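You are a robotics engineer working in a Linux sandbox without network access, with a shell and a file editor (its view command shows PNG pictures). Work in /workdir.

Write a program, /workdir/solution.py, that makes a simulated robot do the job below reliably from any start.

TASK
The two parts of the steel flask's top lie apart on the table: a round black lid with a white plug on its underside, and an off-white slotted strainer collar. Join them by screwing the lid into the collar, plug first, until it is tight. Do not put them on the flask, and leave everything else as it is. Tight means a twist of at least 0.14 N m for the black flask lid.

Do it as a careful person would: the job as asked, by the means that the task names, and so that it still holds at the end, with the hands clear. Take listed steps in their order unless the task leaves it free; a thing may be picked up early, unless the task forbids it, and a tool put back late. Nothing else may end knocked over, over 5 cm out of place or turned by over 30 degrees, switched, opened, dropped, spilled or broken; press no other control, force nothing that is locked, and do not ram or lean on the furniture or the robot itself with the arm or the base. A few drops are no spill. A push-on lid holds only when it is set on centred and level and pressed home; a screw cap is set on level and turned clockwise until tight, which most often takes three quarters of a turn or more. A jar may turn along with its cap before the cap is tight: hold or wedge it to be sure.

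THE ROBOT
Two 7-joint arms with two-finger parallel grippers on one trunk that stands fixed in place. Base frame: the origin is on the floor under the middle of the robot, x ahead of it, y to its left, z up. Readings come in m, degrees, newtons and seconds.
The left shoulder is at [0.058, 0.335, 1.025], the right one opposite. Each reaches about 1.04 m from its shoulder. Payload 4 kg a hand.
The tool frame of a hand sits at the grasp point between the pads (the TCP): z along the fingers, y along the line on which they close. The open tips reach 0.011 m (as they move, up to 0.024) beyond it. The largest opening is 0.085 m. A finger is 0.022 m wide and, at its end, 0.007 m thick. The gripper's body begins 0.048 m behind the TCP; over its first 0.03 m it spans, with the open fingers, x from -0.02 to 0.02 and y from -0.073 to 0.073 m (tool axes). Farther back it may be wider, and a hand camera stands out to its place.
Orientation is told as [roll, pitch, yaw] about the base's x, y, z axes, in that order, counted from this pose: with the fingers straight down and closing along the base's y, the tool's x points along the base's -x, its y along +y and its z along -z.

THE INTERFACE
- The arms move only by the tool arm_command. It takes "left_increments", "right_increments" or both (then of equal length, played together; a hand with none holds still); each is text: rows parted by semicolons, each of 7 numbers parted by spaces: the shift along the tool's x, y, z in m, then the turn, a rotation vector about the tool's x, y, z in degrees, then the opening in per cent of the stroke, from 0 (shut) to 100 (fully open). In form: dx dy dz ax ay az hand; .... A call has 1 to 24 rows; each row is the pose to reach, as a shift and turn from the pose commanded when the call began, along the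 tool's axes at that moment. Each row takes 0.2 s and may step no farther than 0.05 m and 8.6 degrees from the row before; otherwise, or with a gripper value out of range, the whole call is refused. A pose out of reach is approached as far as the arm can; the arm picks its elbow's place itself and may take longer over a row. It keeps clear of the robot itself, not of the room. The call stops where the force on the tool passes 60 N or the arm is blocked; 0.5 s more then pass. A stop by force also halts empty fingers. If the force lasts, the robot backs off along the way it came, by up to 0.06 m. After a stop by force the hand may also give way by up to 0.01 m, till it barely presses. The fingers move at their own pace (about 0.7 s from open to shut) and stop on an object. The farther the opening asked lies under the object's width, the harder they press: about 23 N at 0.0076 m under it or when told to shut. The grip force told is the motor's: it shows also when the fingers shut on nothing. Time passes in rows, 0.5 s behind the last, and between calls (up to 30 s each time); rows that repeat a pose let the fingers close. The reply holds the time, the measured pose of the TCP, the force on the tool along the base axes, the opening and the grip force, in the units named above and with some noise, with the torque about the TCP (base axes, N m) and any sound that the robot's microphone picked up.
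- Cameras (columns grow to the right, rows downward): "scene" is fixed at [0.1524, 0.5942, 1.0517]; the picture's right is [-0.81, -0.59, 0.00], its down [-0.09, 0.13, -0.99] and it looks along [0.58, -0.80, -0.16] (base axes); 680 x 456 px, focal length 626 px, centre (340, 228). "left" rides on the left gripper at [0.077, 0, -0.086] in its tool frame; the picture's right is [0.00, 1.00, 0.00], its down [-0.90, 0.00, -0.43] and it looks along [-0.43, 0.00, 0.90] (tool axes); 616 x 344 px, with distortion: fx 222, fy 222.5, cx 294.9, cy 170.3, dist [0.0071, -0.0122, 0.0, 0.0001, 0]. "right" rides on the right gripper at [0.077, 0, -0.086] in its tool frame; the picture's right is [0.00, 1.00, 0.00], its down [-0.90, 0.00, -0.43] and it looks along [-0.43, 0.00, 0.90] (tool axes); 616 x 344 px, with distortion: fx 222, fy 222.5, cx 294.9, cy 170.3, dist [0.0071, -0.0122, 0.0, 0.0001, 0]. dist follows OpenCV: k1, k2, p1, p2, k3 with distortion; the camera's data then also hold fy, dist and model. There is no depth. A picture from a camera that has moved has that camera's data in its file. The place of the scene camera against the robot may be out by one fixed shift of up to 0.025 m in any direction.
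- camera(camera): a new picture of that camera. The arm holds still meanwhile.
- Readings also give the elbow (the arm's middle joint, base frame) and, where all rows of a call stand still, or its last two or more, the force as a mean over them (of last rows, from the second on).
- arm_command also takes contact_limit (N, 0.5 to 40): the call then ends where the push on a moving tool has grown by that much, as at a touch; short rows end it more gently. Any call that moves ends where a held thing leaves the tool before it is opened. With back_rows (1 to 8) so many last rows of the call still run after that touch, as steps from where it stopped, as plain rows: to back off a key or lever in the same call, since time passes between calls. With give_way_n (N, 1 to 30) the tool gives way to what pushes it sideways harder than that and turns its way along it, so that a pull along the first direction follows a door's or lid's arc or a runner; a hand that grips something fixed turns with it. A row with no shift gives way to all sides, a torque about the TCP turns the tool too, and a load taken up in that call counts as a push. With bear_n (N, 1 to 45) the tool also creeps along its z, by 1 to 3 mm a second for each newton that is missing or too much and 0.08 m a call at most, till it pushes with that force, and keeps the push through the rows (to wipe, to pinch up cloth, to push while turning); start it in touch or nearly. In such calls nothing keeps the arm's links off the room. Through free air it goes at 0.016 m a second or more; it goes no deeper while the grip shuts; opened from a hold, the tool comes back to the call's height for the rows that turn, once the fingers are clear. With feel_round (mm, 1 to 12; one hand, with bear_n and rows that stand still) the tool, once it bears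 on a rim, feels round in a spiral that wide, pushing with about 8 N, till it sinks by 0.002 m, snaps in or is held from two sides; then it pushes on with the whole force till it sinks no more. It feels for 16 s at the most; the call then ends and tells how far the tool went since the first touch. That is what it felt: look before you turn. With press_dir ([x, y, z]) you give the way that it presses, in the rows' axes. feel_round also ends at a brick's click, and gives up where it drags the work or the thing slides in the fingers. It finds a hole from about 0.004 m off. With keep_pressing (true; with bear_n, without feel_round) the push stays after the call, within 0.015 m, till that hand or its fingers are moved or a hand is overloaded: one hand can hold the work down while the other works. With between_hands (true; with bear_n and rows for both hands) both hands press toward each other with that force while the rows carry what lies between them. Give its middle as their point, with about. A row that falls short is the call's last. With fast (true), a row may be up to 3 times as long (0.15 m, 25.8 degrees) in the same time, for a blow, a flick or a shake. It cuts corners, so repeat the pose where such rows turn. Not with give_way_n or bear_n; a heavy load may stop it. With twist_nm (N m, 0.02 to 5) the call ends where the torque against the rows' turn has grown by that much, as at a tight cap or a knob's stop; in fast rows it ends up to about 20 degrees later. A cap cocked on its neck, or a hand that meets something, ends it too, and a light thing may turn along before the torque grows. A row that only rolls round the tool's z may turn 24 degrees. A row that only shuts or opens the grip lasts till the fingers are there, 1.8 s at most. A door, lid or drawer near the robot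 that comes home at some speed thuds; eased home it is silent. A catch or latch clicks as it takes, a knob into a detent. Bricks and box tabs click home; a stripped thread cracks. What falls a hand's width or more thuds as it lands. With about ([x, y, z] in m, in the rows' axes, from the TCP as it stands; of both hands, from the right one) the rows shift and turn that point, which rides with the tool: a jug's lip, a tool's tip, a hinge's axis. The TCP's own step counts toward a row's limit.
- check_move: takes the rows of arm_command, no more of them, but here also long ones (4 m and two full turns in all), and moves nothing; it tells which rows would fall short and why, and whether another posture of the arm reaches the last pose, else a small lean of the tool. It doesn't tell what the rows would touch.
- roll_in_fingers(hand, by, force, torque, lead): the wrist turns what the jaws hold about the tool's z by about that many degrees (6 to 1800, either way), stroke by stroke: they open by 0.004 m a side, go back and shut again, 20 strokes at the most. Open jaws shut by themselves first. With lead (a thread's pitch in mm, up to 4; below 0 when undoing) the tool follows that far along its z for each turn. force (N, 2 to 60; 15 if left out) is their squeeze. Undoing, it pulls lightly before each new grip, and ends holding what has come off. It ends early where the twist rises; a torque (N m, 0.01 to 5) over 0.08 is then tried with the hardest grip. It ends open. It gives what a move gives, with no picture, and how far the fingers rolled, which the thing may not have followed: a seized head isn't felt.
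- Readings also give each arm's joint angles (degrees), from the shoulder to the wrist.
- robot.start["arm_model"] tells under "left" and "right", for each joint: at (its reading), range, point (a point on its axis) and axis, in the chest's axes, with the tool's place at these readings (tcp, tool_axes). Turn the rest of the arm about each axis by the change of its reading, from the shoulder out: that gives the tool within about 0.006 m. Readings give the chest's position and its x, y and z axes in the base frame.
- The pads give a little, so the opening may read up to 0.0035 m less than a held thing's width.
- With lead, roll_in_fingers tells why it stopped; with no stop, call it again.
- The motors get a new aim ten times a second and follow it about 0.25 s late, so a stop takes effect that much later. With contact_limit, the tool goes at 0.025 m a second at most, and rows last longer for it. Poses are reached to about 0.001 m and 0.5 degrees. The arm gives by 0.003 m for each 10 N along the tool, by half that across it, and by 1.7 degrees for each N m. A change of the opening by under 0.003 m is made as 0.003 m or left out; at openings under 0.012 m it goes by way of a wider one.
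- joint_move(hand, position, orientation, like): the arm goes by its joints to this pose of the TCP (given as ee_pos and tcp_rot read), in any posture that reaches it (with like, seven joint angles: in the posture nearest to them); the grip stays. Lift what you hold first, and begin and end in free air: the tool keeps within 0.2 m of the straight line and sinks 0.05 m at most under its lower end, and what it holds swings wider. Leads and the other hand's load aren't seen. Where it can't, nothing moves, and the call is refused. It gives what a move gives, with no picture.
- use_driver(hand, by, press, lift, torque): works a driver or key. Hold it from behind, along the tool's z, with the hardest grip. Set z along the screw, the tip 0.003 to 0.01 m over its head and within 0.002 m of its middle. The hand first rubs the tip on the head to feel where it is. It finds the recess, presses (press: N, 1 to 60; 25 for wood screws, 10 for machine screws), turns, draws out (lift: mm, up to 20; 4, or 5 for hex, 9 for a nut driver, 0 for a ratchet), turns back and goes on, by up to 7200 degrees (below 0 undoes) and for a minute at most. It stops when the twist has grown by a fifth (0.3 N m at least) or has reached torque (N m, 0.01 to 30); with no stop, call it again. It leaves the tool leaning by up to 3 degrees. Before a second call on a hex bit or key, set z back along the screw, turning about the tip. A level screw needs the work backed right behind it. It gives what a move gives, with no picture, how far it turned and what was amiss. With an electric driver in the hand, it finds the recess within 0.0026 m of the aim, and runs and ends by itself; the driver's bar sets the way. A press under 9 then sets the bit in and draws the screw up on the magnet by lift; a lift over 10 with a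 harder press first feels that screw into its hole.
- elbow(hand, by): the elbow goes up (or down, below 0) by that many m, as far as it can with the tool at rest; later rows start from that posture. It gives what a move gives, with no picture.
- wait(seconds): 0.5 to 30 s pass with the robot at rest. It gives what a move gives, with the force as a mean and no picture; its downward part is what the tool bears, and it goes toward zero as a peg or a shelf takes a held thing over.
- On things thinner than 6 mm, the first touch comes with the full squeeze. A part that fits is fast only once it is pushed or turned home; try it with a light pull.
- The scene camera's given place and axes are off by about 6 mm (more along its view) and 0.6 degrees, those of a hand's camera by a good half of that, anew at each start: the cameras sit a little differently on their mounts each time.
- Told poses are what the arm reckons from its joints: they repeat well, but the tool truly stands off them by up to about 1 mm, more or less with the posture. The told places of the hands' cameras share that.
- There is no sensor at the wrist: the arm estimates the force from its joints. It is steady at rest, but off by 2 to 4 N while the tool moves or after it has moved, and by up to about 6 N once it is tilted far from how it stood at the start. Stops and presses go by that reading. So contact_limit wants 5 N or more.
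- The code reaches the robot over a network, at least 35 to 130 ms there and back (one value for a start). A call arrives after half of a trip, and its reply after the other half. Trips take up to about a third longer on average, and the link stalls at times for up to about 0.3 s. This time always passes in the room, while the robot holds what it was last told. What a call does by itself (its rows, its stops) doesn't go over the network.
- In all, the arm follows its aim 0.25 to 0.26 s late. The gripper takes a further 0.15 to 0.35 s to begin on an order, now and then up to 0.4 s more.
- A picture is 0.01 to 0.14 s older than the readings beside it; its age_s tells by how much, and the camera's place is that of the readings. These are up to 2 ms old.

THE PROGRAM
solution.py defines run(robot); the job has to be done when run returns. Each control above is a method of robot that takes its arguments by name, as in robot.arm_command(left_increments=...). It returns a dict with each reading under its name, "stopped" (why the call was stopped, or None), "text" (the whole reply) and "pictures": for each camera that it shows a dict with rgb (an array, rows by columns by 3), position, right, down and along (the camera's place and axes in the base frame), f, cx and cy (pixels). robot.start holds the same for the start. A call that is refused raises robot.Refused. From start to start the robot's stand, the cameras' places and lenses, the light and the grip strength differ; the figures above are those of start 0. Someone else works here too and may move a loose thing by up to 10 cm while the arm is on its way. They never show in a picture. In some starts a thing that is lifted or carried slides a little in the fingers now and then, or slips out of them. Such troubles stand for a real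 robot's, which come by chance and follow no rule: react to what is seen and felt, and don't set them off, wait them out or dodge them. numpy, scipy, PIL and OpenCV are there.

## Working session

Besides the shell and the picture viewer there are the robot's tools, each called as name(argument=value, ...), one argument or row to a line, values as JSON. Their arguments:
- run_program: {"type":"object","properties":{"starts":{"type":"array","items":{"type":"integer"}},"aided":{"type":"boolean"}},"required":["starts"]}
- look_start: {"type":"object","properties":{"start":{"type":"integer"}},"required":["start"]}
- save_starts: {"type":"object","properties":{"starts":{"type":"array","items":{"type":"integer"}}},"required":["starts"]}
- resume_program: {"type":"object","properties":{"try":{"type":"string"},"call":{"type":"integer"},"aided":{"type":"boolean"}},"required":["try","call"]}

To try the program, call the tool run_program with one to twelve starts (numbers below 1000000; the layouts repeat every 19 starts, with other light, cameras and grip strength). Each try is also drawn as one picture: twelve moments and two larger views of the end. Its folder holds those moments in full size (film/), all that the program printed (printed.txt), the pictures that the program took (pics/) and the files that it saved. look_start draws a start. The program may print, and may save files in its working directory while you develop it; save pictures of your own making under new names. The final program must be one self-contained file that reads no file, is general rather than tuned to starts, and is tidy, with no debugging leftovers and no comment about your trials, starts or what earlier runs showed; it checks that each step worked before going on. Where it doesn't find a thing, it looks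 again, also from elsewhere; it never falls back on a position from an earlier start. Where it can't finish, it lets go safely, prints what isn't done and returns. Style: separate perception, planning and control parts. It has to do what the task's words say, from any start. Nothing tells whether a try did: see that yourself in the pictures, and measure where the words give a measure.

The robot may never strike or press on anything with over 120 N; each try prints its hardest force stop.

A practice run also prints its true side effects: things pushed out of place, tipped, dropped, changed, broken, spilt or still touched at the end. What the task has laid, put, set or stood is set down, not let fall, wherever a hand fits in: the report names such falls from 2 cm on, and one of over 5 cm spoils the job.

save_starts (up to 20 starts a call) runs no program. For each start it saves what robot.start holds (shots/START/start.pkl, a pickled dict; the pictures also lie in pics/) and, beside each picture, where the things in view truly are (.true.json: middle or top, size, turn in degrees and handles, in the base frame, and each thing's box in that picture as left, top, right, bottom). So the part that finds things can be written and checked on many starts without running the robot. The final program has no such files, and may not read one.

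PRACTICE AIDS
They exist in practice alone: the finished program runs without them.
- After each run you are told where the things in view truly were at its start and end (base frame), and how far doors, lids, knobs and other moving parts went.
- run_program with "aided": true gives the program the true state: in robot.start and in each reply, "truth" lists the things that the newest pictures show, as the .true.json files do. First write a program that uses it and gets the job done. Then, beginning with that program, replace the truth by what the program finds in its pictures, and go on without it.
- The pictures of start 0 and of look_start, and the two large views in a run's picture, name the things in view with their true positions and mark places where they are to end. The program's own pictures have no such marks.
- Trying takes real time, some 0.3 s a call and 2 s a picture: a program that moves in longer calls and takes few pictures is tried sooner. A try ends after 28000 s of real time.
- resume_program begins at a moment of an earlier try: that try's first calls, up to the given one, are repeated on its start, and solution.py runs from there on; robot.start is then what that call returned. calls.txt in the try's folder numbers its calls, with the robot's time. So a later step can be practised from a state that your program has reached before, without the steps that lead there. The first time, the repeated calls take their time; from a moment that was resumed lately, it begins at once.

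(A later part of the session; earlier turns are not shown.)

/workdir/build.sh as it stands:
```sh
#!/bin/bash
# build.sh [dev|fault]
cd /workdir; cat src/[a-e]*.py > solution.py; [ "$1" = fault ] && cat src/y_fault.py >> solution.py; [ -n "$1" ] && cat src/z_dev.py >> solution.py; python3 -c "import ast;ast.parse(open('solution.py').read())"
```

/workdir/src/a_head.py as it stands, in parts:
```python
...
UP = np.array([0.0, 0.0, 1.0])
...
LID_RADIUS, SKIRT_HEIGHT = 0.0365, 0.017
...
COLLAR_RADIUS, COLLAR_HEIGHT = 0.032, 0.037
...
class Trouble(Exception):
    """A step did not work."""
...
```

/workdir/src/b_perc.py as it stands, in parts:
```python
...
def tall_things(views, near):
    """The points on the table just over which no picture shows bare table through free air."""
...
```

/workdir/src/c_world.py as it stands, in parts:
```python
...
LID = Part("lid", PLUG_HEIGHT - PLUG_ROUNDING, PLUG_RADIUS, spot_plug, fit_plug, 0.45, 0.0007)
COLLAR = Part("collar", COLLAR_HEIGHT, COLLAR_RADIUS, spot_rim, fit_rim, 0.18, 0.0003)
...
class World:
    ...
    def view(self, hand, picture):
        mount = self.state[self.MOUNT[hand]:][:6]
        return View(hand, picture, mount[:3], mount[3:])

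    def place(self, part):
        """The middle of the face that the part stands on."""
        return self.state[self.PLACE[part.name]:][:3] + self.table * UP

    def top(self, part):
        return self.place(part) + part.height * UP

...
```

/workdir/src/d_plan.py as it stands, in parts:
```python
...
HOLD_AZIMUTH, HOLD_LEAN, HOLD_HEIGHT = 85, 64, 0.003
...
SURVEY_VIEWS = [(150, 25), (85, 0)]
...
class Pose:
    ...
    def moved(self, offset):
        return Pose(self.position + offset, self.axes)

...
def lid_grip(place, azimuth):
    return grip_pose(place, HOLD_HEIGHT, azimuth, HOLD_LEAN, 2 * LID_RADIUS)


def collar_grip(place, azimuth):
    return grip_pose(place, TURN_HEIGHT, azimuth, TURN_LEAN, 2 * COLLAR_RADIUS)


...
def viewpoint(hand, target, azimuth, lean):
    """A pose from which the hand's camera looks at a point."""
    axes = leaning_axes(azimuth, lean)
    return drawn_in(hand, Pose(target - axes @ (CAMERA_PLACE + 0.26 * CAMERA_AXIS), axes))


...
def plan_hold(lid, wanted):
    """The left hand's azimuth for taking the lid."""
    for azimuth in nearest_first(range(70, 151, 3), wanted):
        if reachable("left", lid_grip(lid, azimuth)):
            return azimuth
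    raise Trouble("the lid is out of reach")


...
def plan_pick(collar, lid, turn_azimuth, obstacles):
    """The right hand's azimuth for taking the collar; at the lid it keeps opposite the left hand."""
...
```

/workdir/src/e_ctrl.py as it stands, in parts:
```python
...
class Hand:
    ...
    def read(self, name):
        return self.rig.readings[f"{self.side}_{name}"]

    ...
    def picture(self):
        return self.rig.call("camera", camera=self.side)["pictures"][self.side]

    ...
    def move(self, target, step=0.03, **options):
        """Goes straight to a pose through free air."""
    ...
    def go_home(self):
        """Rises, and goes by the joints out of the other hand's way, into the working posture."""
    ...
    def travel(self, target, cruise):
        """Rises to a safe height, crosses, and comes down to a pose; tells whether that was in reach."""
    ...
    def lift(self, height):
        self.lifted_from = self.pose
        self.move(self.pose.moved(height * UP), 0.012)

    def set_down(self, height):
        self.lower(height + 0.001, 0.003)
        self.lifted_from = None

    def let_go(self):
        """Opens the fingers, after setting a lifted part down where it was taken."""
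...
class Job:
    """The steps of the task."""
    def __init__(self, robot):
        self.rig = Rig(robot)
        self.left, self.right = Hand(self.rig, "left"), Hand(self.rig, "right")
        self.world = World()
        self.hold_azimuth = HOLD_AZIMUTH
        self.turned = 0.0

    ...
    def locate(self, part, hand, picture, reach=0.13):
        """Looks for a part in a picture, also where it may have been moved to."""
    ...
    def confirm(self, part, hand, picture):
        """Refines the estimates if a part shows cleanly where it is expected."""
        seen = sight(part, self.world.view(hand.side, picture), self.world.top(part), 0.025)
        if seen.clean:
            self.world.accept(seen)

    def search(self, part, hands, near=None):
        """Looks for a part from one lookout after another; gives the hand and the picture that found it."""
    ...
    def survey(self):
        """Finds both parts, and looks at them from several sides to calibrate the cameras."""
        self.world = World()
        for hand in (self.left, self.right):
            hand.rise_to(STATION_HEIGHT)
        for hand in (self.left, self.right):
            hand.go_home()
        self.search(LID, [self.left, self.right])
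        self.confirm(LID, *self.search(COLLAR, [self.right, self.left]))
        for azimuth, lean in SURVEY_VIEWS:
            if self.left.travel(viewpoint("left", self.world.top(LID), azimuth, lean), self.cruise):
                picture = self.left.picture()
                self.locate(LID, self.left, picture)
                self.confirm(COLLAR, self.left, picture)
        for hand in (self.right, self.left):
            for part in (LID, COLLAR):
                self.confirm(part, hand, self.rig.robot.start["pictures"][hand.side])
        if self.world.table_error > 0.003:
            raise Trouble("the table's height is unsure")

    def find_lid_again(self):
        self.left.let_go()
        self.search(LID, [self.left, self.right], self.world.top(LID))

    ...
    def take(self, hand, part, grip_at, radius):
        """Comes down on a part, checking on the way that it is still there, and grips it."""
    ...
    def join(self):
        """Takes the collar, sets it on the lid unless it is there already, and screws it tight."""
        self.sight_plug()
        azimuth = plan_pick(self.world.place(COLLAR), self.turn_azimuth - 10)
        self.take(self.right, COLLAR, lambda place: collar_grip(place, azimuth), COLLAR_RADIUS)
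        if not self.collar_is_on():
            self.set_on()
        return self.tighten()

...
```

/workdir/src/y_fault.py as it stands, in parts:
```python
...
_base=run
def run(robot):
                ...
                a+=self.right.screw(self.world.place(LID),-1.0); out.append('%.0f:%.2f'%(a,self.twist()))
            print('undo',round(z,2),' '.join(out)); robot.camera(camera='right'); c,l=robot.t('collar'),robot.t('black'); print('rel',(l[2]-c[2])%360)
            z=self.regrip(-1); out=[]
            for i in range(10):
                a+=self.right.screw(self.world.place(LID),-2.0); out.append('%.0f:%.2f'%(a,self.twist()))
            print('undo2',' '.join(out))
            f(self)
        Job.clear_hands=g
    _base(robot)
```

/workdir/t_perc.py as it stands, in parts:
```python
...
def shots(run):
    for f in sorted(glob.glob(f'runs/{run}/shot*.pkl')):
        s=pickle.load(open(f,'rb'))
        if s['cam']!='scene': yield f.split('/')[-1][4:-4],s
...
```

```bash
cd /workdir && python3 - <<'E'
s=open('src/e_ctrl.py').read()
def rep(a,b):
    global s
    assert s.count(a)==1,(s.count(a),a)
    s=s.replace(a,b)
a=s.index('        self.search(LID, [self.left, self.right])\n'); b=s.index('    def find_lid_again')
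s=s[:a]+'''        shots = [self.search(LID, [self.left, self.right]), self.search(COLLAR, [self.right, self.left])]
        self.confirm(LID, *shots[-1])
        for azimuth, lean in SURVEY_VIEWS:
            if self.left.travel(viewpoint("left", self.world.top(LID), azimuth, lean), self.cruise):
                shots.append((self.left, self.left.picture()))
                self.locate(LID, *shots[-1])
                self.confirm(COLLAR, *shots[-1])
        for hand in (self.right, self.left):
            for part in (LID, COLLAR):
                self.confirm(part, hand, self.rig.robot.start["pictures"][hand.side])
        if self.world.table_error > 0.003:
            raise Trouble("the table's height is unsure")
        views = [self.world.view(hand.side, picture) for hand, picture in shots]
        self.obstacles = tall_things(views, self.world.place(COLLAR))

'''+s[b:]
rep('''        self.hold_azimuth = HOLD_AZIMUTH
''','''        self.obstacles = np.empty((0, 3))
        self.hold_azimuth = HOLD_AZIMUTH
''')
rep('plan_pick(self.world.place(COLLAR), self.turn_azimuth - 10)','plan_pick(self.world.place(COLLAR), self.world.place(LID), self.turn_azimuth, self.obstacles)')
open('src/e_ctrl.py','w').write(s)
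s=open('src/y_fault.py').read()
a=s.index('_FAULT='); b=s.index('\n',a)
s=s[:a]+"_FAULT={.515:('lid',(.085,-.03)),.481:('collar',(.055,-.01)),.495:('lid',(.05,.0)),.458:('collar',(.02,-.095)),.508:('collar',(.06,.06)),.560:('lid',(.06,-.06))}"+s[b:]
rep("    _base(robot)\n",'''    if kind in('lid','collar'):
        import copy
        f=Job.survey
        def g(self):
            f(self); w=copy.deepcopy(self.world); d=np.r_[arg,0]
            if kind=='lid':
                h=self.left; p=w.place(LID); self.take(h,LID,lambda q:lid_grip(q,85),LID_RADIUS); to=lid_grip(p+d,plan_hold(p+d,85))
            else:
                self.left.go_home(); h=self.right; p=w.place(COLLAR); self.take(h,COLLAR,lambda q:collar_grip(q,255),COLLAR_RADIUS); to=collar_grip(p+d,plan_pick(p+d,w.place(LID),265,self.obstacles))
            h.lift(.01); h.move(to.moved(.01*UP),.008); h.set_down(.01); h.let_go(); h.go_home(); self.world=w; print('shifted at',len(robot.log))
        Job.survey=g
    _base(robot)
''')
open('src/y_fault.py','w').write(s)
E
./build.sh fault
```

```text
(no output)
```

run_program(
  starts=[45,46,49,48,47,50],
  aided=true,
)

```text
start 45: the program ran to its end; ended at 285 s after 181 calls; force stops 0; side effects: none; picture: runs/022_start45/film.png
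truly, at the start (base frame, m): white strainer collar middle [0.736, -0.002, 0.758], turned -90.0 degrees; black flask lid middle [0.694, 0.128, 0.752], turned -90.0 degrees; wipe pack lid middle [0.685, -0.205, 0.79], turned to -0.0 degrees (shut 0.0, open 150.0); used toothpick middle [0.698, 0.052, 0.741], turned -114.0 degrees; crumpled wipe middle [0.641, -0.002, 0.748], its own corners [[0.618, 0.064, 0.745], [0.59, -0.021, 0.75], [0.663, -0.08, 0.749], [0.656, 0.081, 0.743]], 51% lying open; wet wipe pack middle [0.685, -0.206, 0.766], turned -158.0 degrees; folded wipe middle [0.796, 0.134, 0.74], its own corners [[0.861, 0.198, 0.74], [0.828, 0.036, 0.74], [0.77, 0.058, 0.74], [0.855, 0.193, 0.741]], 63% lying open
truly, at the end (base frame, m): white strainer collar middle [0.729, 0.097, 0.77], turned -80.0 degrees; wipe pack lid middle [0.685, -0.205, 0.79], turned to -0.0 degrees (shut 0.0, open 150.0); wet wipe pack middle [0.685, -0.206, 0.766], turned -158.0 degrees; black flask lid middle [0.729, 0.097, 0.754], turned -97.0 degrees; crumpled wipe middle [0.641, -0.002, 0.748], its own corners [[0.618, 0.064, 0.745], [0.59, -0.021, 0.75], [0.663, -0.08, 0.749], [0.656, 0.081, 0.743]], 51% lying open; folded wipe middle [0.793, 0.129, 0.74], its own corners [[0.859, 0.192, 0.74], [0.823, 0.031, 0.74], [0.765, 0.054, 0.74], [0.853, 0.187, 0.741]], 63% lying open; steel flask middle [0.871, -0.03, 0.846], turned 150.0 degrees; used toothpick middle [0.698, 0.051, 0.741], turned -113.0 degrees; steel cup middle [0.915, -0.323, 0.766], turned -90.0 degrees
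truly, parts that move: wipe pack lid turns from 0 (shut) to 150 (open) degrees: -0 at the start, -0 to -0 on the way, -0 at the end; flat remote channel up key slides from 0 (shut) to 1 (open) mm: -0 at the start, -0 to -0 on the way, -0 at the end; flat remote channel down key slides from 0 (shut) to 1 (open) mm: -0 at the start, -0 to -0 on the way, -0 at the end; flat remote mute key slides from 0 (shut) to 1 (open) mm: -0 at the start, -0 to -0 on the way, -0 at the end; flat remote back key slides from 0 (shut) to 1 (open) mm: -0 at the start, -0 to -0 on the way, -0 at the end; flat remote volume down key slides from 0 (shut) to 1 (open) mm: -0 at the start, -0 to -0 on the way, -0 at the end; flat remote brighter key slides from 0 (shut) to 1 (open) mm: -0 at the start, -0 to -0 on the way, -0 at the end; flat remote number nine key slides from 0 (shut) to 1 (open) mm: -0 at the start, -0 to -0 on the way, -0 at the end
FAULT lid (0.085, -0.03)
survey 22 T0.5+-0.9 lid 1.1,0.6 col 1.1,1.1
shifted at 40
MOVED 44 black flask lid [0.694 0.128 0.752] [0.781 0.096 0.753] 180
hold_lid 44 lid -85.9,32.6 0.1 0.8601
Trying again: the lid is not where it was.
MOVED 66 black flask lid [0.781 0.096 0.753] [0.73  0.095 0.754] 180
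hold_lid 66 lid 0.7,-0.7 43.6 0.7612
set_on 88 T1.4 lid 0.7,0.7 c-l 1,0,20 179 179 rel 343.0
tighten 168 T1.4 lid 5.7,-1.3 c-l 1,0,16 178 179 rel 343.0
Done: tight after 366 degrees, at a twist of 0.85 N m.
17 24:-0.00 23:0.29 7:0.46 2:0.85

start 46: the program ran to its end; ended at 300 s after 180 calls; force stops 0; side effects: none; picture: runs/022_start46/film.png
truly, at the start (base frame, m): white strainer collar middle [0.736, -0.052, 0.758], turned -90.0 degrees; wipe pack lid middle [0.685, -0.255, 0.79], turned to -0.0 degrees (shut 0.0, open 150.0); wet wipe pack middle [0.685, -0.255, 0.766], turned -158.0 degrees; crumpled wipe middle [0.641, -0.052, 0.748], its own corners [[0.618, 0.014, 0.745], [0.59, -0.071, 0.75], [0.663, -0.13, 0.749], [0.656, 0.031, 0.743]], 51% lying open; used toothpick middle [0.697, 0.002, 0.741], turned -114.0 degrees; steel flask middle [0.871, -0.08, 0.846], turned 150.0 degrees; black flask lid middle [0.694, 0.078, 0.752], turned -90.0 degrees; steel cup middle [0.915, -0.373, 0.766], turned -90.0 degrees
truly, at the end (base frame, m): white strainer collar middle [0.69, 0.079, 0.769], turned -76.0 degrees; wipe pack lid middle [0.685, -0.255, 0.79], turned to -0.0 degrees (shut 0.0, open 150.0); wet wipe pack middle [0.685, -0.255, 0.766], turned -158.0 degrees; crumpled wipe middle [0.641, -0.052, 0.748], its own corners [[0.618, 0.014, 0.745], [0.59, -0.071, 0.75], [0.663, -0.13, 0.749], [0.656, 0.031, 0.743]], 51% lying open; steel flask middle [0.871, -0.08, 0.846], turned 150.0 degrees; black flask lid middle [0.69, 0.079, 0.752], turned -94.0 degrees; used toothpick middle [0.697, 0.002, 0.741], turned -114.0 degrees; folded wipe middle [0.796, 0.084, 0.74], its own corners [[0.861, 0.148, 0.74],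 [0.828, -0.014, 0.74], [0.77, 0.008, 0.74], [0.855, 0.144, 0.741]], 63% lying open; steel cup middle [0.915, -0.373, 0.766], turned -90.0 degrees
truly, parts that move: wipe pack lid turns from 0 (shut) to 150 (open) degrees: -0 at the start, -0 to -0 on the way, -0 at the end; flat remote brighter key slides from 0 (shut) to 1 (open) mm: -0 at the start, -0 to -0 on the way, -0 at the end; flat remote number nine key slides from 0 (shut) to 1 (open) mm: -0 at the start, -0 to -0 on the way, -0 at the end; flat remote channel up key slides from 0 (shut) to 1 (open) mm: -0 at the start, -0 to -0 on the way, -0 at the end; flat remote channel down key slides from 0 (shut) to 1 (open) mm: -0 at the start, -0 to -0 on the way, -0 at the end; flat remote mute key slides from 0 (shut) to 1 (open) mm: -0 at the start, -0 to -0 on the way, -0 at the end; flat remote number three key slides from 0 (shut) to 1 (open) mm: -0 at the start, -0 to -0 on the way, -0 at the end; flat remote power key slides from 0 (shut) to 1 (open) mm: -0 at the start, -0 to -0 on the way, -0 at the end
FAULT collar (0.055, -0.01)
survey 26 T-0.5+-0.9 lid -0.9,1.9 col -0.4,2.1
shifted at 45
hold_lid 55 lid -1.2,1.9 39.0 0.7604
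Trying again: the collar has been moved.
set_on 94 T-0.2 lid -0.5,1.2 c-l 0,0,20 180 180 rel 341.0
tighten 167 T-0.2 lid 2.5,0.2 c-l 0,0,16 180 180 rel 342.0
Done: tight after 361 degrees, at a twist of 0.43 N m.
17 24:0.07 22:0.38 3:0.57 2:0.43

start 49: the program ran to its end; ended at 296 s after 178 calls; force stops 0; side effects: none; picture: runs/022_start49/film.png
truly, at the start (base frame, m): white strainer collar middle [0.736, -0.052, 0.758], turned -90.0 degrees; wipe pack lid middle [0.685, -0.255, 0.79], turned to -0.0 degrees (shut 0.0, open 150.0); wet wipe pack middle [0.685, -0.256, 0.766], turned -158.0 degrees; crumpled wipe middle [0.641, -0.052, 0.748], its own corners [[0.618, 0.014, 0.745], [0.59, -0.071, 0.75], [0.662, -0.13, 0.749], [0.656, 0.031, 0.743]], 51% lying open; black flask lid middle [0.694, 0.078, 0.752], turned -90.0 degrees; used toothpick middle [0.697, 0.002, 0.741], turned -114.0 degrees; steel flask middle [0.871, -0.08, 0.846], turned 150.0 degrees; folded wipe middle [0.796, 0.084, 0.74], its own corners [[0.861, 0.148, 0.74], [0.828, -0.014, 0.74], [0.77, 0.008, 0.74], [0.855, 0.143, 0.741]], 63% lying open
truly, at the end (base frame, m): white strainer collar middle [0.728, 0.075, 0.77], turned -83.0 degrees; wipe pack lid middle [0.685, -0.255, 0.79], turned to -0.0 degrees (shut 0.0, open 150.0); wet wipe pack middle [0.685, -0.256, 0.766], turned -158.0 degrees; crumpled wipe middle [0.641, -0.052, 0.748], its own corners [[0.618, 0.014, 0.745], [0.59, -0.071, 0.75], [0.662, -0.13, 0.749], [0.656, 0.031, 0.743]], 51% lying open; steel flask middle [0.871, -0.08, 0.846], turned 150.0 degrees; black flask lid middle [0.728, 0.075, 0.753], turned -95.0 degrees; used toothpick middle [0.697, 0.002, 0.741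], turned -114.0 degrees; steel cup middle [0.915, -0.373, 0.766], turned -90.0 degrees; folded wipe middle [0.793, 0.076, 0.74], its own corners [[0.861, 0.136, 0.74], [0.819, -0.023, 0.74], [0.762, 0.002, 0.74], [0.855, 0.132, 0.741]], 64% lying open
truly, parts that move: wipe pack lid turns from 0 (shut) to 150 (open) degrees: -0 at the start, -0 to -0 on the way, -0 at the end; flat remote brighter key slides from 0 (shut) to 1 (open) mm: -0 at the start, -0 to -0 on the way, -0 at the end; flat remote number nine key slides from 0 (shut) to 1 (open) mm: -0 at the start, -0 to -0 on the way, -0 at the end; flat remote number six key slides from 0 (shut) to 1 (open) mm: -0 at the start, -0 to -0 on the way, -0 at the end; flat remote number three key slides from 0 (shut) to 1 (open) mm: -0 at the start, -0 to -0 on the way, -0 at the end; flat remote channel up key slides from 0 (shut) to 1 (open) mm: -0 at the start, -0 to -0 on the way, -0 at the end; flat remote channel down key slides from 0 (shut) to 1 (open) mm: -0 at the start, -0 to -0 on the way, -0 at the end; flat remote power key slides from 0 (shut) to 1 (open) mm: -0 at the start, -0 to -0 on the way, -0 at the end
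FAULT lid (0.05, 0.0)
survey 26 T1.4+-1.2 lid -0.2,0.5 col -0.3,1.0
shifted at 44
MOVED 48 black flask lid [0.694 0.078 0.752] [0.744 0.076 0.753] 179
hold_lid 48 lid -1.2,1.5 0.0 0.8615
Trying again: the lid has been moved.
MOVED 70 black flask lid [0.744 0.076 0.753] [0.73  0.074 0.753] 179
hold_lid 70 lid 0.3,1.3 29.6 0.7614
set_on 92 T1.2 lid -0.1,0.8 c-l 0,0,20 180 180 rel 349.0
tighten 164 T1.2 lid 1.9,0.8 c-l 0,1,17 179 179 rel 348.0
Done: tight after 365 degrees, at a twist of 0.59 N m.
17 24:0.12 24:0.17 4:0.46 2:0.59

start 48: the program ran to its end; ended at 308 s after 183 calls; force stops 0; side effects: none; picture: runs/022_start48/film.png
truly, at the start (base frame, m): white strainer collar middle [0.736, -0.002, 0.758], turned -90.0 degrees; wipe pack lid middle [0.685, -0.205, 0.79], turned to -0.0 degrees (shut 0.0, open 150.0); wet wipe pack middle [0.685, -0.205, 0.766], turned -158.0 degrees; crumpled wipe middle [0.641, -0.002, 0.748], its own corners [[0.618, 0.064, 0.745], [0.59, -0.021, 0.75], [0.663, -0.08, 0.749], [0.656, 0.081, 0.743]], 51% lying open; used toothpick middle [0.697, 0.052, 0.741], turned -114.0 degrees; black flask lid middle [0.694, 0.128, 0.752], turned -90.0 degrees; steel flask middle [0.871, -0.03, 0.846], turned 150.0 degrees
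truly, at the end (base frame, m): 
truly, parts that move: wipe pack lid turns from 0 (shut) to 150 (open) degrees: -0 at the start, -0 to -0 on the way, -0 at the end; flat remote channel up key slides from 0 (shut) to 1 (open) mm: -0 at the start, -0 to -0 on the way, -0 at the end; flat remote channel down key slides from 0 (shut) to 1 (open) mm: -0 at the start, -0 to -0 on the way, -0 at the end; flat remote mute key slides from 0 (shut) to 1 (open) mm: -0 at the start, -0 to -0 on the way, -0 at the end; flat remote back key slides from 0 (shut) to 1 (open) mm: -0 at the start, -0 to -0 on the way, -0 at the end; flat remote volume down key slides from 0 (shut) to 1 (open) mm: -0 at the start, -0 to -0 on the way, -0 at the end; flat remote brighter key slides from 0 (shut) to 1 (open) mm: -0 at the start, -0 to -0 on the way, -0 at the end; flat remote number nine key slides from 0 (shut) to 1 (open) mm: -0 at the start, -0 to -0 on the way, -0 at the end
FAULT collar (0.02, -0.095)
survey 26 T-0.4+-1.1 lid -0.8,-0.3 col -0.6,0.5
shifted at 46
hold_lid 56 lid -0.2,-0.2 26.1 0.7583
Trying again: the collar is not where it was.
set_on 95 T-0.9 lid -0.2,-0.7 c-l 0,-1,21 178 180 rel 349.0
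tighten 169 T-0.9 lid 1.8,-1.7 c-l 0,0,16 179 179 rel 349.0
Done: tight after 361 degrees, at a twist of 0.53 N m.
16 24:0.09 24:0.13 20:0.62 6:0.53

start 47: the program ran to its end; ended at 239 s after 149 calls; force stops 0; side effects: none; picture: runs/022_start47/film.png
truly, at the start (base frame, m): white strainer collar middle [0.686, -0.052, 0.758], turned -90.0 degrees; black flask lid middle [0.644, 0.078, 0.752], turned -90.0 degrees; used toothpick middle [0.647, 0.002, 0.741], turned -114.0 degrees; wipe pack lid middle [0.635, -0.255, 0.79], turned to -0.0 degrees (shut 0.0, open 150.0); crumpled wipe middle [0.591, -0.052, 0.748], its own corners [[0.568, 0.014, 0.745], [0.54, -0.071, 0.75], [0.612, -0.13, 0.749], [0.606, 0.031, 0.743]], 51% lying open; folded wipe middle [0.746, 0.084, 0.74], its own corners [[0.811, 0.148, 0.74], [0.778, -0.014, 0.74], [0.72, 0.008, 0.74], [0.805, 0.143, 0.741]], 63% lying open; wet wipe pack middle [0.635, -0.256, 0.766], turned -158.0 degrees; water bottle middle [0.869, -0.005, 0.829], turned -90.0 degrees; steel flask middle [0.821, -0.08, 0.846], turned 150.0 degrees
truly, at the end (base frame, m): white strainer collar middle [0.643, 0.077, 0.769], turned -86.0 degrees; wipe pack lid middle [0.635, -0.255, 0.79], turned to -0.0 degrees (shut 0.0, open 150.0); wet wipe pack middle [0.635, -0.256, 0.766], turned -158.0 degrees; steel flask middle [0.821, -0.08, 0.846], turned 150.0 degrees; crumpled wipe middle [0.591, -0.052, 0.748], its own corners [[0.568, 0.014, 0.745], [0.54, -0.071, 0.75], [0.612, -0.13, 0.749], [0.606, 0.031, 0.743]], 51% lying open; black flask lid middle [0.643, 0.077, 0.752], turned -96.0 degrees; steel cup middle [0.865, -0.373, 0.766], turned -90.0 degrees; used toothpick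 middle [0.647, 0.002, 0.741], turned -114.0 degrees; folded wipe middle [0.746, 0.084, 0.74], its own corners [[0.811, 0.148, 0.74], [0.778, -0.014, 0.74], [0.72, 0.008, 0.74], [0.805, 0.143, 0.741]], 63% lying open; water bottle middle [0.869, -0.005, 0.829], turned -90.0 degrees; blue bottle cap middle [1.011, -0.135, 0.898], turned -90.0 degrees
truly, parts that move: wipe pack lid turns from 0 (shut) to 150 (open) degrees: -0 at the start, -0 to -0 on the way, -0 at the end; flat remote brighter key slides from 0 (shut) to 1 (open) mm: -0 at the start, -0 to -0 on the way, -0 at the end; flat remote number nine key slides from 0 (shut) to 1 (open) mm: -0 at the start, -0 to -0 on the way, -0 at the end; flat remote channel up key slides from 0 (shut) to 1 (open) mm: -0 at the start, -0 to -0 on the way, -0 at the end; flat remote channel down key slides from 0 (shut) to 1 (open) mm: -0 at the start, -0 to -0 on the way, -0 at the end; flat remote mute key slides from 0 (shut) to 1 (open) mm: -0 at the start, -0 to -0 on the way, -0 at the end; flat remote number three key slides from 0 (shut) to 1 (open) mm: -0 at the start, -0 to -0 on the way, -0 at the end; flat remote power key slides from 0 (shut) to 1 (open) mm: -0 at the start, -0 to -0 on the way, -0 at the end
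FAULT None None
survey 24 T-0.9+-0.9 lid 0.3,-0.2 col 0.7,-0.4
hold_lid 35 lid 0.3,-0.4 42.1 0.7588
set_on 58 T-0.9 lid 0.2,-1.6 c-l 0,-1,21 178 180 rel 350.0
tighten 136 T-0.9 lid 2.2,-1.6 c-l 0,0,16 180 180 rel 350.0
Done: tight after 369 degrees, at a twist of 0.70 N m.
17 24:0.02 23:0.24 8:0.74 2:0.70

start 50: the program ran to its end; ended at 291 s after 199 calls; force stops 0; side effects: toothpick was pushed out of place; picture: runs/022_start50/film.png
truly, at the start (base frame, m): white strainer collar middle [0.736, -0.052, 0.758], turned -90.0 degrees; wipe pack lid middle [0.685, -0.255, 0.79], turned to -0.0 degrees (shut 0.0, open 150.0); black flask lid middle [0.694, 0.078, 0.752], turned -90.0 degrees; wet wipe pack middle [0.685, -0.256, 0.766], turned -158.0 degrees; crumpled wipe middle [0.641, -0.052, 0.748], its own corners [[0.618, 0.014, 0.745], [0.59, -0.071, 0.75], [0.662, -0.13, 0.749], [0.656, 0.031, 0.743]], 51% lying open; folded wipe middle [0.796, 0.084, 0.74], its own corners [[0.861, 0.148, 0.74], [0.828, -0.014, 0.74], [0.77, 0.008, 0.74], [0.855, 0.143, 0.741]], 63% lying open; used toothpick middle [0.697, 0.002, 0.741], turned -114.0 degrees; steel flask middle [0.871, -0.08, 0.846], turned 150.0 degrees
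truly, at the end (base frame, m): white strainer collar middle [0.744, 0.017, 0.77], turned -94.0 degrees; wipe pack lid middle [0.685, -0.255, 0.79], turned to -0.0 degrees (shut 0.0, open 150.0); wet wipe pack middle [0.685, -0.256, 0.766], turned -158.0 degrees; crumpled wipe middle [0.641, -0.052, 0.748], its own corners [[0.618, 0.014, 0.745], [0.59, -0.071, 0.75], [0.662, -0.13, 0.749], [0.656, 0.031, 0.743]], 51% lying open; steel flask middle [0.871, -0.08, 0.846], turned 150.0 degrees; used toothpick middle [0.703, -0.002, 0.741], turned -83.0 degrees; folded wipe middle [0.795, 0.084, 0.74], its own corners [[0.86, 0.148, 0.74], [0.827, -0.014, 0.74], [0.769, 0.008, 0.74], [0.854, 0.143, 0.741]], 63% lying open; black flask lid middle [0.744, 0.017, 0.753], turned -92.0 degrees; steel cup middle [0.915, -0.373, 0.766], turned -90.0 degrees
truly, parts that move: wipe pack lid turns from 0 (shut) to 150 (open) degrees: -0 at the start, -0 to -0 on the way, -0 at the end; flat remote brighter key slides from 0 (shut) to 1 (open) mm: -0 at the start, -0 to -0 on the way, -0 at the end; flat remote number nine key slides from 0 (shut) to 1 (open) mm: -0 at the start, -0 to -0 on the way, -0 at the end; flat remote number six key slides from 0 (shut) to 1 (open) mm: -0 at the start, -0 to -0 on the way, -0 at the end; flat remote number three key slides from 0 (shut) to 1 (open) mm: -0 at the start, -0 to -0 on the way, -0 at the end; flat remote channel up key slides from 0 (shut) to 1 (open) mm: -0 at the start, -0 to -0 on the way, -0 at the end; flat remote channel down key slides from 0 (shut) to 1 (open) mm: -0 at the start, -0 to -0 on the way, -0 at the end; flat remote power key slides from 0 (shut) to 1 (open) mm: -0 at the start, -0 to -0 on the way, -0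 at the end
FAULT lid (0.06, -0.06)
survey 24 T-1.1+-0.9 lid -0.2,-0.4 col -0.6,0.6
shifted at 41
MOVED 45 black flask lid [0.694 0.078 0.752] [0.756 0.017 0.753] 179
hold_lid 45 lid 0.7,-1.0 0.1 0.8593
Trying again: the lid has been moved.
hold_lid 66 lid -8.6,-4.8 26.6 0.7591
INHAND 85 [-15.  -0.  27.] 180
INHAND 87 [-15.   0.  26.] 180
INHAND 89 [-15.  -0.  27.] 180
INHAND 91 [-16.   0.  27.] 179
set_on 91 T0.2 lid -1.4,-1.0 c-l 0,-1,21 179 179 rel 2.0
tighten 185 T0.2 lid 5.6,-3.0 c-l 0,0,16 179 179 rel 2.0
Done: tight after 369 degrees, at a twist of 0.75 N m.
17 24:0.05 24:0.14 9:0.49 4:0.75
```

```bash
cd /workdir && cat build.sh && wc -l src/*.py && cat src/a_head.py src/b_perc.py
```

```text
#!/bin/bash
# build.sh [dev|fault]
cd /workdir; cat src/[a-e]*.py > solution.py; [ "$1" = fault ] && cat src/y_fault.py >> solution.py; [ -n "$1" ] && cat src/z_dev.py >> solution.py; python3 -c "import ast;ast.parse(open('solution.py').read())"
   40 src/a_head.py
  211 src/b_perc.py
  127 src/c_world.py
  158 src/d_plan.py
  425 src/e_ctrl.py
   50 src/y_fault.py
   56 src/z_dev.py
 1067 total
"""Screws the flask's black lid and its strainer collar together.

The left hand holds the lid, which lies plug up, by its skirt. The right hand
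sets the collar over the plug and turns it clockwise, stroke by stroke, until
the left hand feels the thread's stop.
"""
from contextlib import suppress
from dataclasses import dataclass

import cv2
import numpy as np
from scipy.optimize import least_squares
from scipy.spatial.transform import Rotation

UP = np.array([0.0, 0.0, 1.0])

# The two parts (m); heights count from the face that they stand on.
LID_RADIUS, SKIRT_HEIGHT = 0.0365, 0.017
PLUG_RADIUS, PLUG_HEIGHT, PLUG_ROUNDING = 0.0255, 0.025, 0.0017
COLLAR_RADIUS, COLLAR_HEIGHT = 0.032, 0.037
COLLAR_BORE, COLLAR_FOOT_RADIUS, COLLAR_WAIST = 0.0265, 0.029, 0.016
SLOT_COUNT, SLOT_CIRCLE, SLOT_DEPTH = 8, 0.0135, 0.018
SEAT_HEIGHT = 0.014
THREAD_PITCH = 0.004


class Trouble(Exception):
    """A step did not work."""


def heading(degrees):
    """The level unit vector that points along an azimuth."""
    return np.array([np.cos(np.radians(degrees)), np.sin(np.radians(degrees)), 0.0])


def compass(count):
    """Level unit vectors, evenly spread round the circle."""
    return np.array([heading(360 * i / count) for i in range(count)])


# ---------------------------------------------------------------- perception

OUTLINE_POINTS = 90


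class View:
    """A hand camera's picture and the place that it was taken from."""

    def __init__(self, hand, picture, shift=np.zeros(3), turn=np.zeros(3)):
        self.hand, self.picture = hand, picture
        told = np.column_stack([picture["right"], picture["down"], picture["along"]])
        self.origin = np.array(picture["position"]) + told @ shift
        self.axes = told @ Rotation.from_rotvec(turn).as_matrix()
        self.rgb = np.asarray(picture["rgb"], np.float32)

    def pixel_size(self, point):
        """How much of the world a pixel covers at a point."""
        return float((point - self.origin) @ self.axes[:, 2]) / self.picture["f"]

    def sample(self, image, points):
        """The image's values where a 2-D array of points shows; NaN outside."""
        local = (points - self.origin) @ self.axes
        depth = np.maximum(local[..., 2], 1e-6)
        x, y = np.clip(local[..., 0] / depth, -2, 2), np.clip(local[..., 1] / depth, -2, 2)
        k1, k2, p1, p2, k3 = self.picture.get("dist", np.zeros(5))
        r2 = x * x + y * y
        gain = 1 + r2 * (k1 + r2 * (k2 + r2 * k3))
        u = x * gain + 2 * p1 * x * y + p2 * (r2 + 2 * x * x)
        v = y * gain + 2 * p2 * x * y + p1 * (r2 + 2 * y * y)
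        u = self.picture["cx"] + self.picture["f"] * u
        v = self.picture["cy"] + self.picture.get("fy", self.picture["f"]) * v
        u[r2 > 3.0] = -10
        return cv2.remap(image, u.astype(np.float32), v.astype(np.float32), cv2.INTER_LINEAR,
                         borderMode=cv2.BORDER_CONSTANT, borderValue=(np.nan,) * 4)


def level_grid(middle, height, reach, step):
    """A square of points on a level plane."""
    ticks = np.arange(-round(reach / step), round(reach / step) + 1) * step
    x, y = np.meshgrid(middle[0] + ticks, middle[1] + ticks)
    return np.dstack([x, y, np.full_like(x, height)])


def shifted(image, offset):
    """The image's values a fixed offset (columns, rows) away from each pixel."""
    matrix = np.array([[1, 0, offset[0]], [0, 1, offset[1]]], np.float32)
    return cv2.warpAffine(image, matrix, image.shape[::-1], borderMode=cv2.BORDER_REPLICATE,
                          flags=cv2.INTER_LINEAR | cv2.WARP_INVERSE_MAP)


def ring_response(image, step, radius, width, order):
    """At each pixel, one angular harmonic of the image on a ring round it."""
    half = int((radius + 2 * width) / step)
    y, x = np.mgrid[-half:half + 1, -half:half + 1] * step
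    weight = np.exp(-0.5 * ((np.hypot(x, y) - radius) / width) ** 2)
    kernel = weight / weight.sum() * np.exp(-1j * order * np.arctan2(y, x))

    def correlate(plane):
        plane = np.ascontiguousarray(plane, np.float32)
        return cv2.filter2D(plane, -1, kernel.real) + 1j * cv2.filter2D(plane, -1, kernel.imag)

    if np.iscomplexobj(image):
        return correlate(image.real) + 1j * correlate(image.imag)
    return correlate(image)


def best_cell(score, grid):
    """The highest score and the grid point that has it."""
    row, column = np.unravel_index(np.argmax(score), score.shape)
    return float(score[row, column]), grid[row, column].copy()


def spot_plug(view, middle, height, reach):
    """The likeliest place of a white disc within a black ring on a level plane."""
    step = 0.002
    grid = level_grid(middle, height, reach + LID_RADIUS + 0.02, step)
    top = view.sample(view.rgb, grid)
    white = np.log(np.nan_to_num(top.min(axis=2), nan=0.0) + 12)
    light = np.log(np.nan_to_num(top.max(axis=2), nan=255.0) + 12)
    edges, surrounds = [], []
    for way in compass(16)[:, :2] / step:
        disc = np.minimum(shifted(white, way * 0.85 * PLUG_RADIUS), shifted(white, way * 0.4 * PLUG_RADIUS))
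        ring = np.min([shifted(light, way * PLUG_RADIUS * k) for k in (1.15, 1.3, 1.45)], axis=0)
        edges.append(disc - ring)
        surrounds.append(shifted(light, way * 1.35 * LID_RADIUS) - ring)
    score = np.sort(edges, axis=0)[1:8].mean(axis=0)
    score[np.sort(surrounds, axis=0)[-4] < 0.3] = 0
    score[np.linalg.norm(grid[..., :2] - middle[:2], axis=2) > reach] = 0
    return best_cell(score, grid)


def slot_pattern(view, grid, step):
    """How much the picture looks like the collar's star of slots round each grid point."""
    light = np.log(np.nan_to_num(view.sample(view.rgb.mean(axis=2), grid), nan=100.0) + 12)
    detail = cv2.GaussianBlur(light, (0, 0), 0.0008 / step) - cv2.GaussianBlur(light, (0, 0), 0.0025 / step)
    power = ring_response(detail ** 2, step, SLOT_CIRCLE, 0.003, 0).real
    return np.abs(ring_response(detail, step, SLOT_CIRCLE, 0.003, SLOT_COUNT)) / np.sqrt(power + 2e-4)


def spot_rim(view, middle, height, reach):
    """The likeliest place of a round rim with a star of slots under it on a level plane."""
    step = 0.001
    grid = level_grid(middle, height, reach + COLLAR_RADIUS + 0.01, step)
    tone = np.log(np.nan_to_num(view.sample(view.rgb[..., 1], grid), nan=100.0) + 12)
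    along_y, along_x = np.gradient(cv2.GaussianBlur(tone, (0, 0), 1.0))
    slope = along_x + 1j * along_y
    lines = slope ** 2 / (np.abs(slope) ** 2 + 0.03 ** 2)
    roundness = ring_response(lines, step, (COLLAR_RADIUS + COLLAR_BORE) / 2, 0.003, 2).real
    slots = cv2.dilate(slot_pattern(view, grid - SLOT_DEPTH * UP, step), np.ones((5, 5), np.uint8))
    score = np.maximum(roundness, 0) * slots
    score[np.linalg.norm(grid[..., :2] - middle[:2], axis=2) > reach] = 0
    return best_cell(score, grid)


def edge_profiles(view, tone, top, rings, offsets):
    """Edge strengths across the outline that an upright round body would show.

    The body is a stack of rings (radius, depth under its top). A tone with one
    channel has to fall outward; with more, any change counts.
    """
    ways = compass(OUTLINE_POINTS)
    circles = np.array([top - depth * UP + radius * ways for radius, depth in rings]) - view.origin
    circles *= (top[2] - view.origin[2]) / circles[..., 2:]
    outline = view.origin + circles[np.argmax((circles * ways).sum(axis=2), axis=0), np.arange(len(ways))]
    points = outline[:, None] + offsets[None, :, None] * ways[:, None]
    span = max(0.7 * view.pixel_size(top), 0.0005) * ways[:, None]
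    drop = np.nan_to_num(view.sample(tone, points - span) - view.sample(tone, points + span))
    return np.linalg.norm(drop, axis=2) if drop.ndim == 3 else np.maximum(drop, 0)


def fit_outline(view, tone, top, rings):
    """Fits a round body's outline to a picture, starting from a guess of its top's middle.

    Gives that middle, and the share of the outline that lies on an edge.
    """
    model = np.column_stack([compass(OUTLINE_POINTS)[:, :2], np.ones(OUTLINE_POINTS)])

    def moved(point, change):
        point = point + [change[0], change[1], 0]
        return view.origin + (point - view.origin) * rings[0][0] / (rings[0][0] + change[2])

    step = 0.0005
    strength = edge_profiles(view, tone, top, rings, np.arange(-16, 17) * step)
    strength /= strength + np.median(strength.max(axis=1)) + 1e-6
    changes = np.mgrid[-7:8, -7:8, -4:5].reshape(3, -1).T
    votes = strength[np.arange(OUTLINE_POINTS), np.rint(changes @ model.T).astype(int) + 16].sum(axis=1)
    top = moved(top, changes[np.argmax(votes)] * step)

    for _ in range(2):
        slack = max(0.5 * view.pixel_size(top), 0.0004)
        offsets = np.linspace(-4, 4, 33) * slack
        strength = edge_profiles(view, tone, top, rings, offsets)
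        peak = strength.max(axis=1)
        crest = np.maximum(strength - 0.7 * peak[:, None], 0) + 1e-9
        found = (crest * offsets).sum(axis=1) / crest.sum(axis=1)
        trust = np.clip(peak / max(np.median(peak), 1e-3), 0, 1) * (peak > 0.04)
        miss = found
        for _ in range(6):
            weight = trust / np.sqrt(1 + (miss / slack) ** 4)
            change = np.linalg.lstsq(model * weight[:, None], found * weight, rcond=None)[0]
            miss = found - model @ change
        top = moved(top, change)
    return top, float(np.mean((np.abs(miss) < 1.5 * slack) & (trust > 0.3)))


def fit_plug(view, top):
    white = view.rgb.min(axis=2)
    brightest = np.nanmax(view.sample(white, top + 0.6 * PLUG_RADIUS * compass(12)[None]), initial=1.0)
    return fit_outline(view, white / brightest, top, [(PLUG_RADIUS, 0.0)])


def fit_rim(view, top):
    red, green, blue = np.moveaxis(cv2.GaussianBlur(view.rgb, (0, 0), 0.6) + 12, 2, 0)
    tone = np.dstack([np.sqrt(green / 255), 0.5 * np.log(red / green), 0.3 * np.log(blue / green)])
    rings = [(COLLAR_RADIUS, 0.0), (COLLAR_RADIUS, COLLAR_HEIGHT - COLLAR_WAIST),
             (COLLAR_FOOT_RADIUS, COLLAR_HEIGHT)]
    return fit_outline(view, tone, top, rings)


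def collar_axis(view, top):
    """The way from the middle of the collar's slots to the middle of its rim."""
    step = 0.0004
    grid = level_grid(top, top[2] - SLOT_DEPTH, 0.03, step)
    score = slot_pattern(view, grid, step) * (np.linalg.norm(grid[..., :2] - top[:2], axis=2) < 0.009)
    weight = np.maximum(score - 0.8 * score.max(), 0) + 1e-12
    axis = top - (grid * weight[..., None]).sum(axis=(0, 1)) / weight.sum()
    return axis / np.linalg.norm(axis)


def table_mask(view, near):
    """Marks the pixels that have the colour which prevails round a point on the table, if one does."""
    red, green, blue = np.moveaxis(np.log(cv2.GaussianBlur(view.rgb, (0, 0), 0.8) + 12), 2, 0)
    tone = np.dstack([red - green, green - blue, 0.2 * green])
    around = view.sample(tone, near + np.array([radius * compass(60) for radius in (0.045, 0.06, 0.075)]))
    around = around.reshape(-1, 3)
    agreement = (np.linalg.norm(around[:, None] - around, axis=2) < 0.2).mean(axis=1)
    alike = np.linalg.norm(tone - around[np.argmax(agreement)], axis=2) < 0.3
    return (alike & (agreement.max() > 0.35)).astype(np.float32)


def tall_things(views, near):
    """The points on the table just over which no picture shows bare table through free air."""
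    grid = level_grid(near, near[2], 0.25, 0.005)
    free = np.zeros(grid.shape[:2], bool)
    for view in views:
        mask = table_mask(view, near)
        for height in np.linspace(0, 0.15, 16):
            free |= view.sample(mask, grid + height * UP) > 0.9
    return grid[~free]
```

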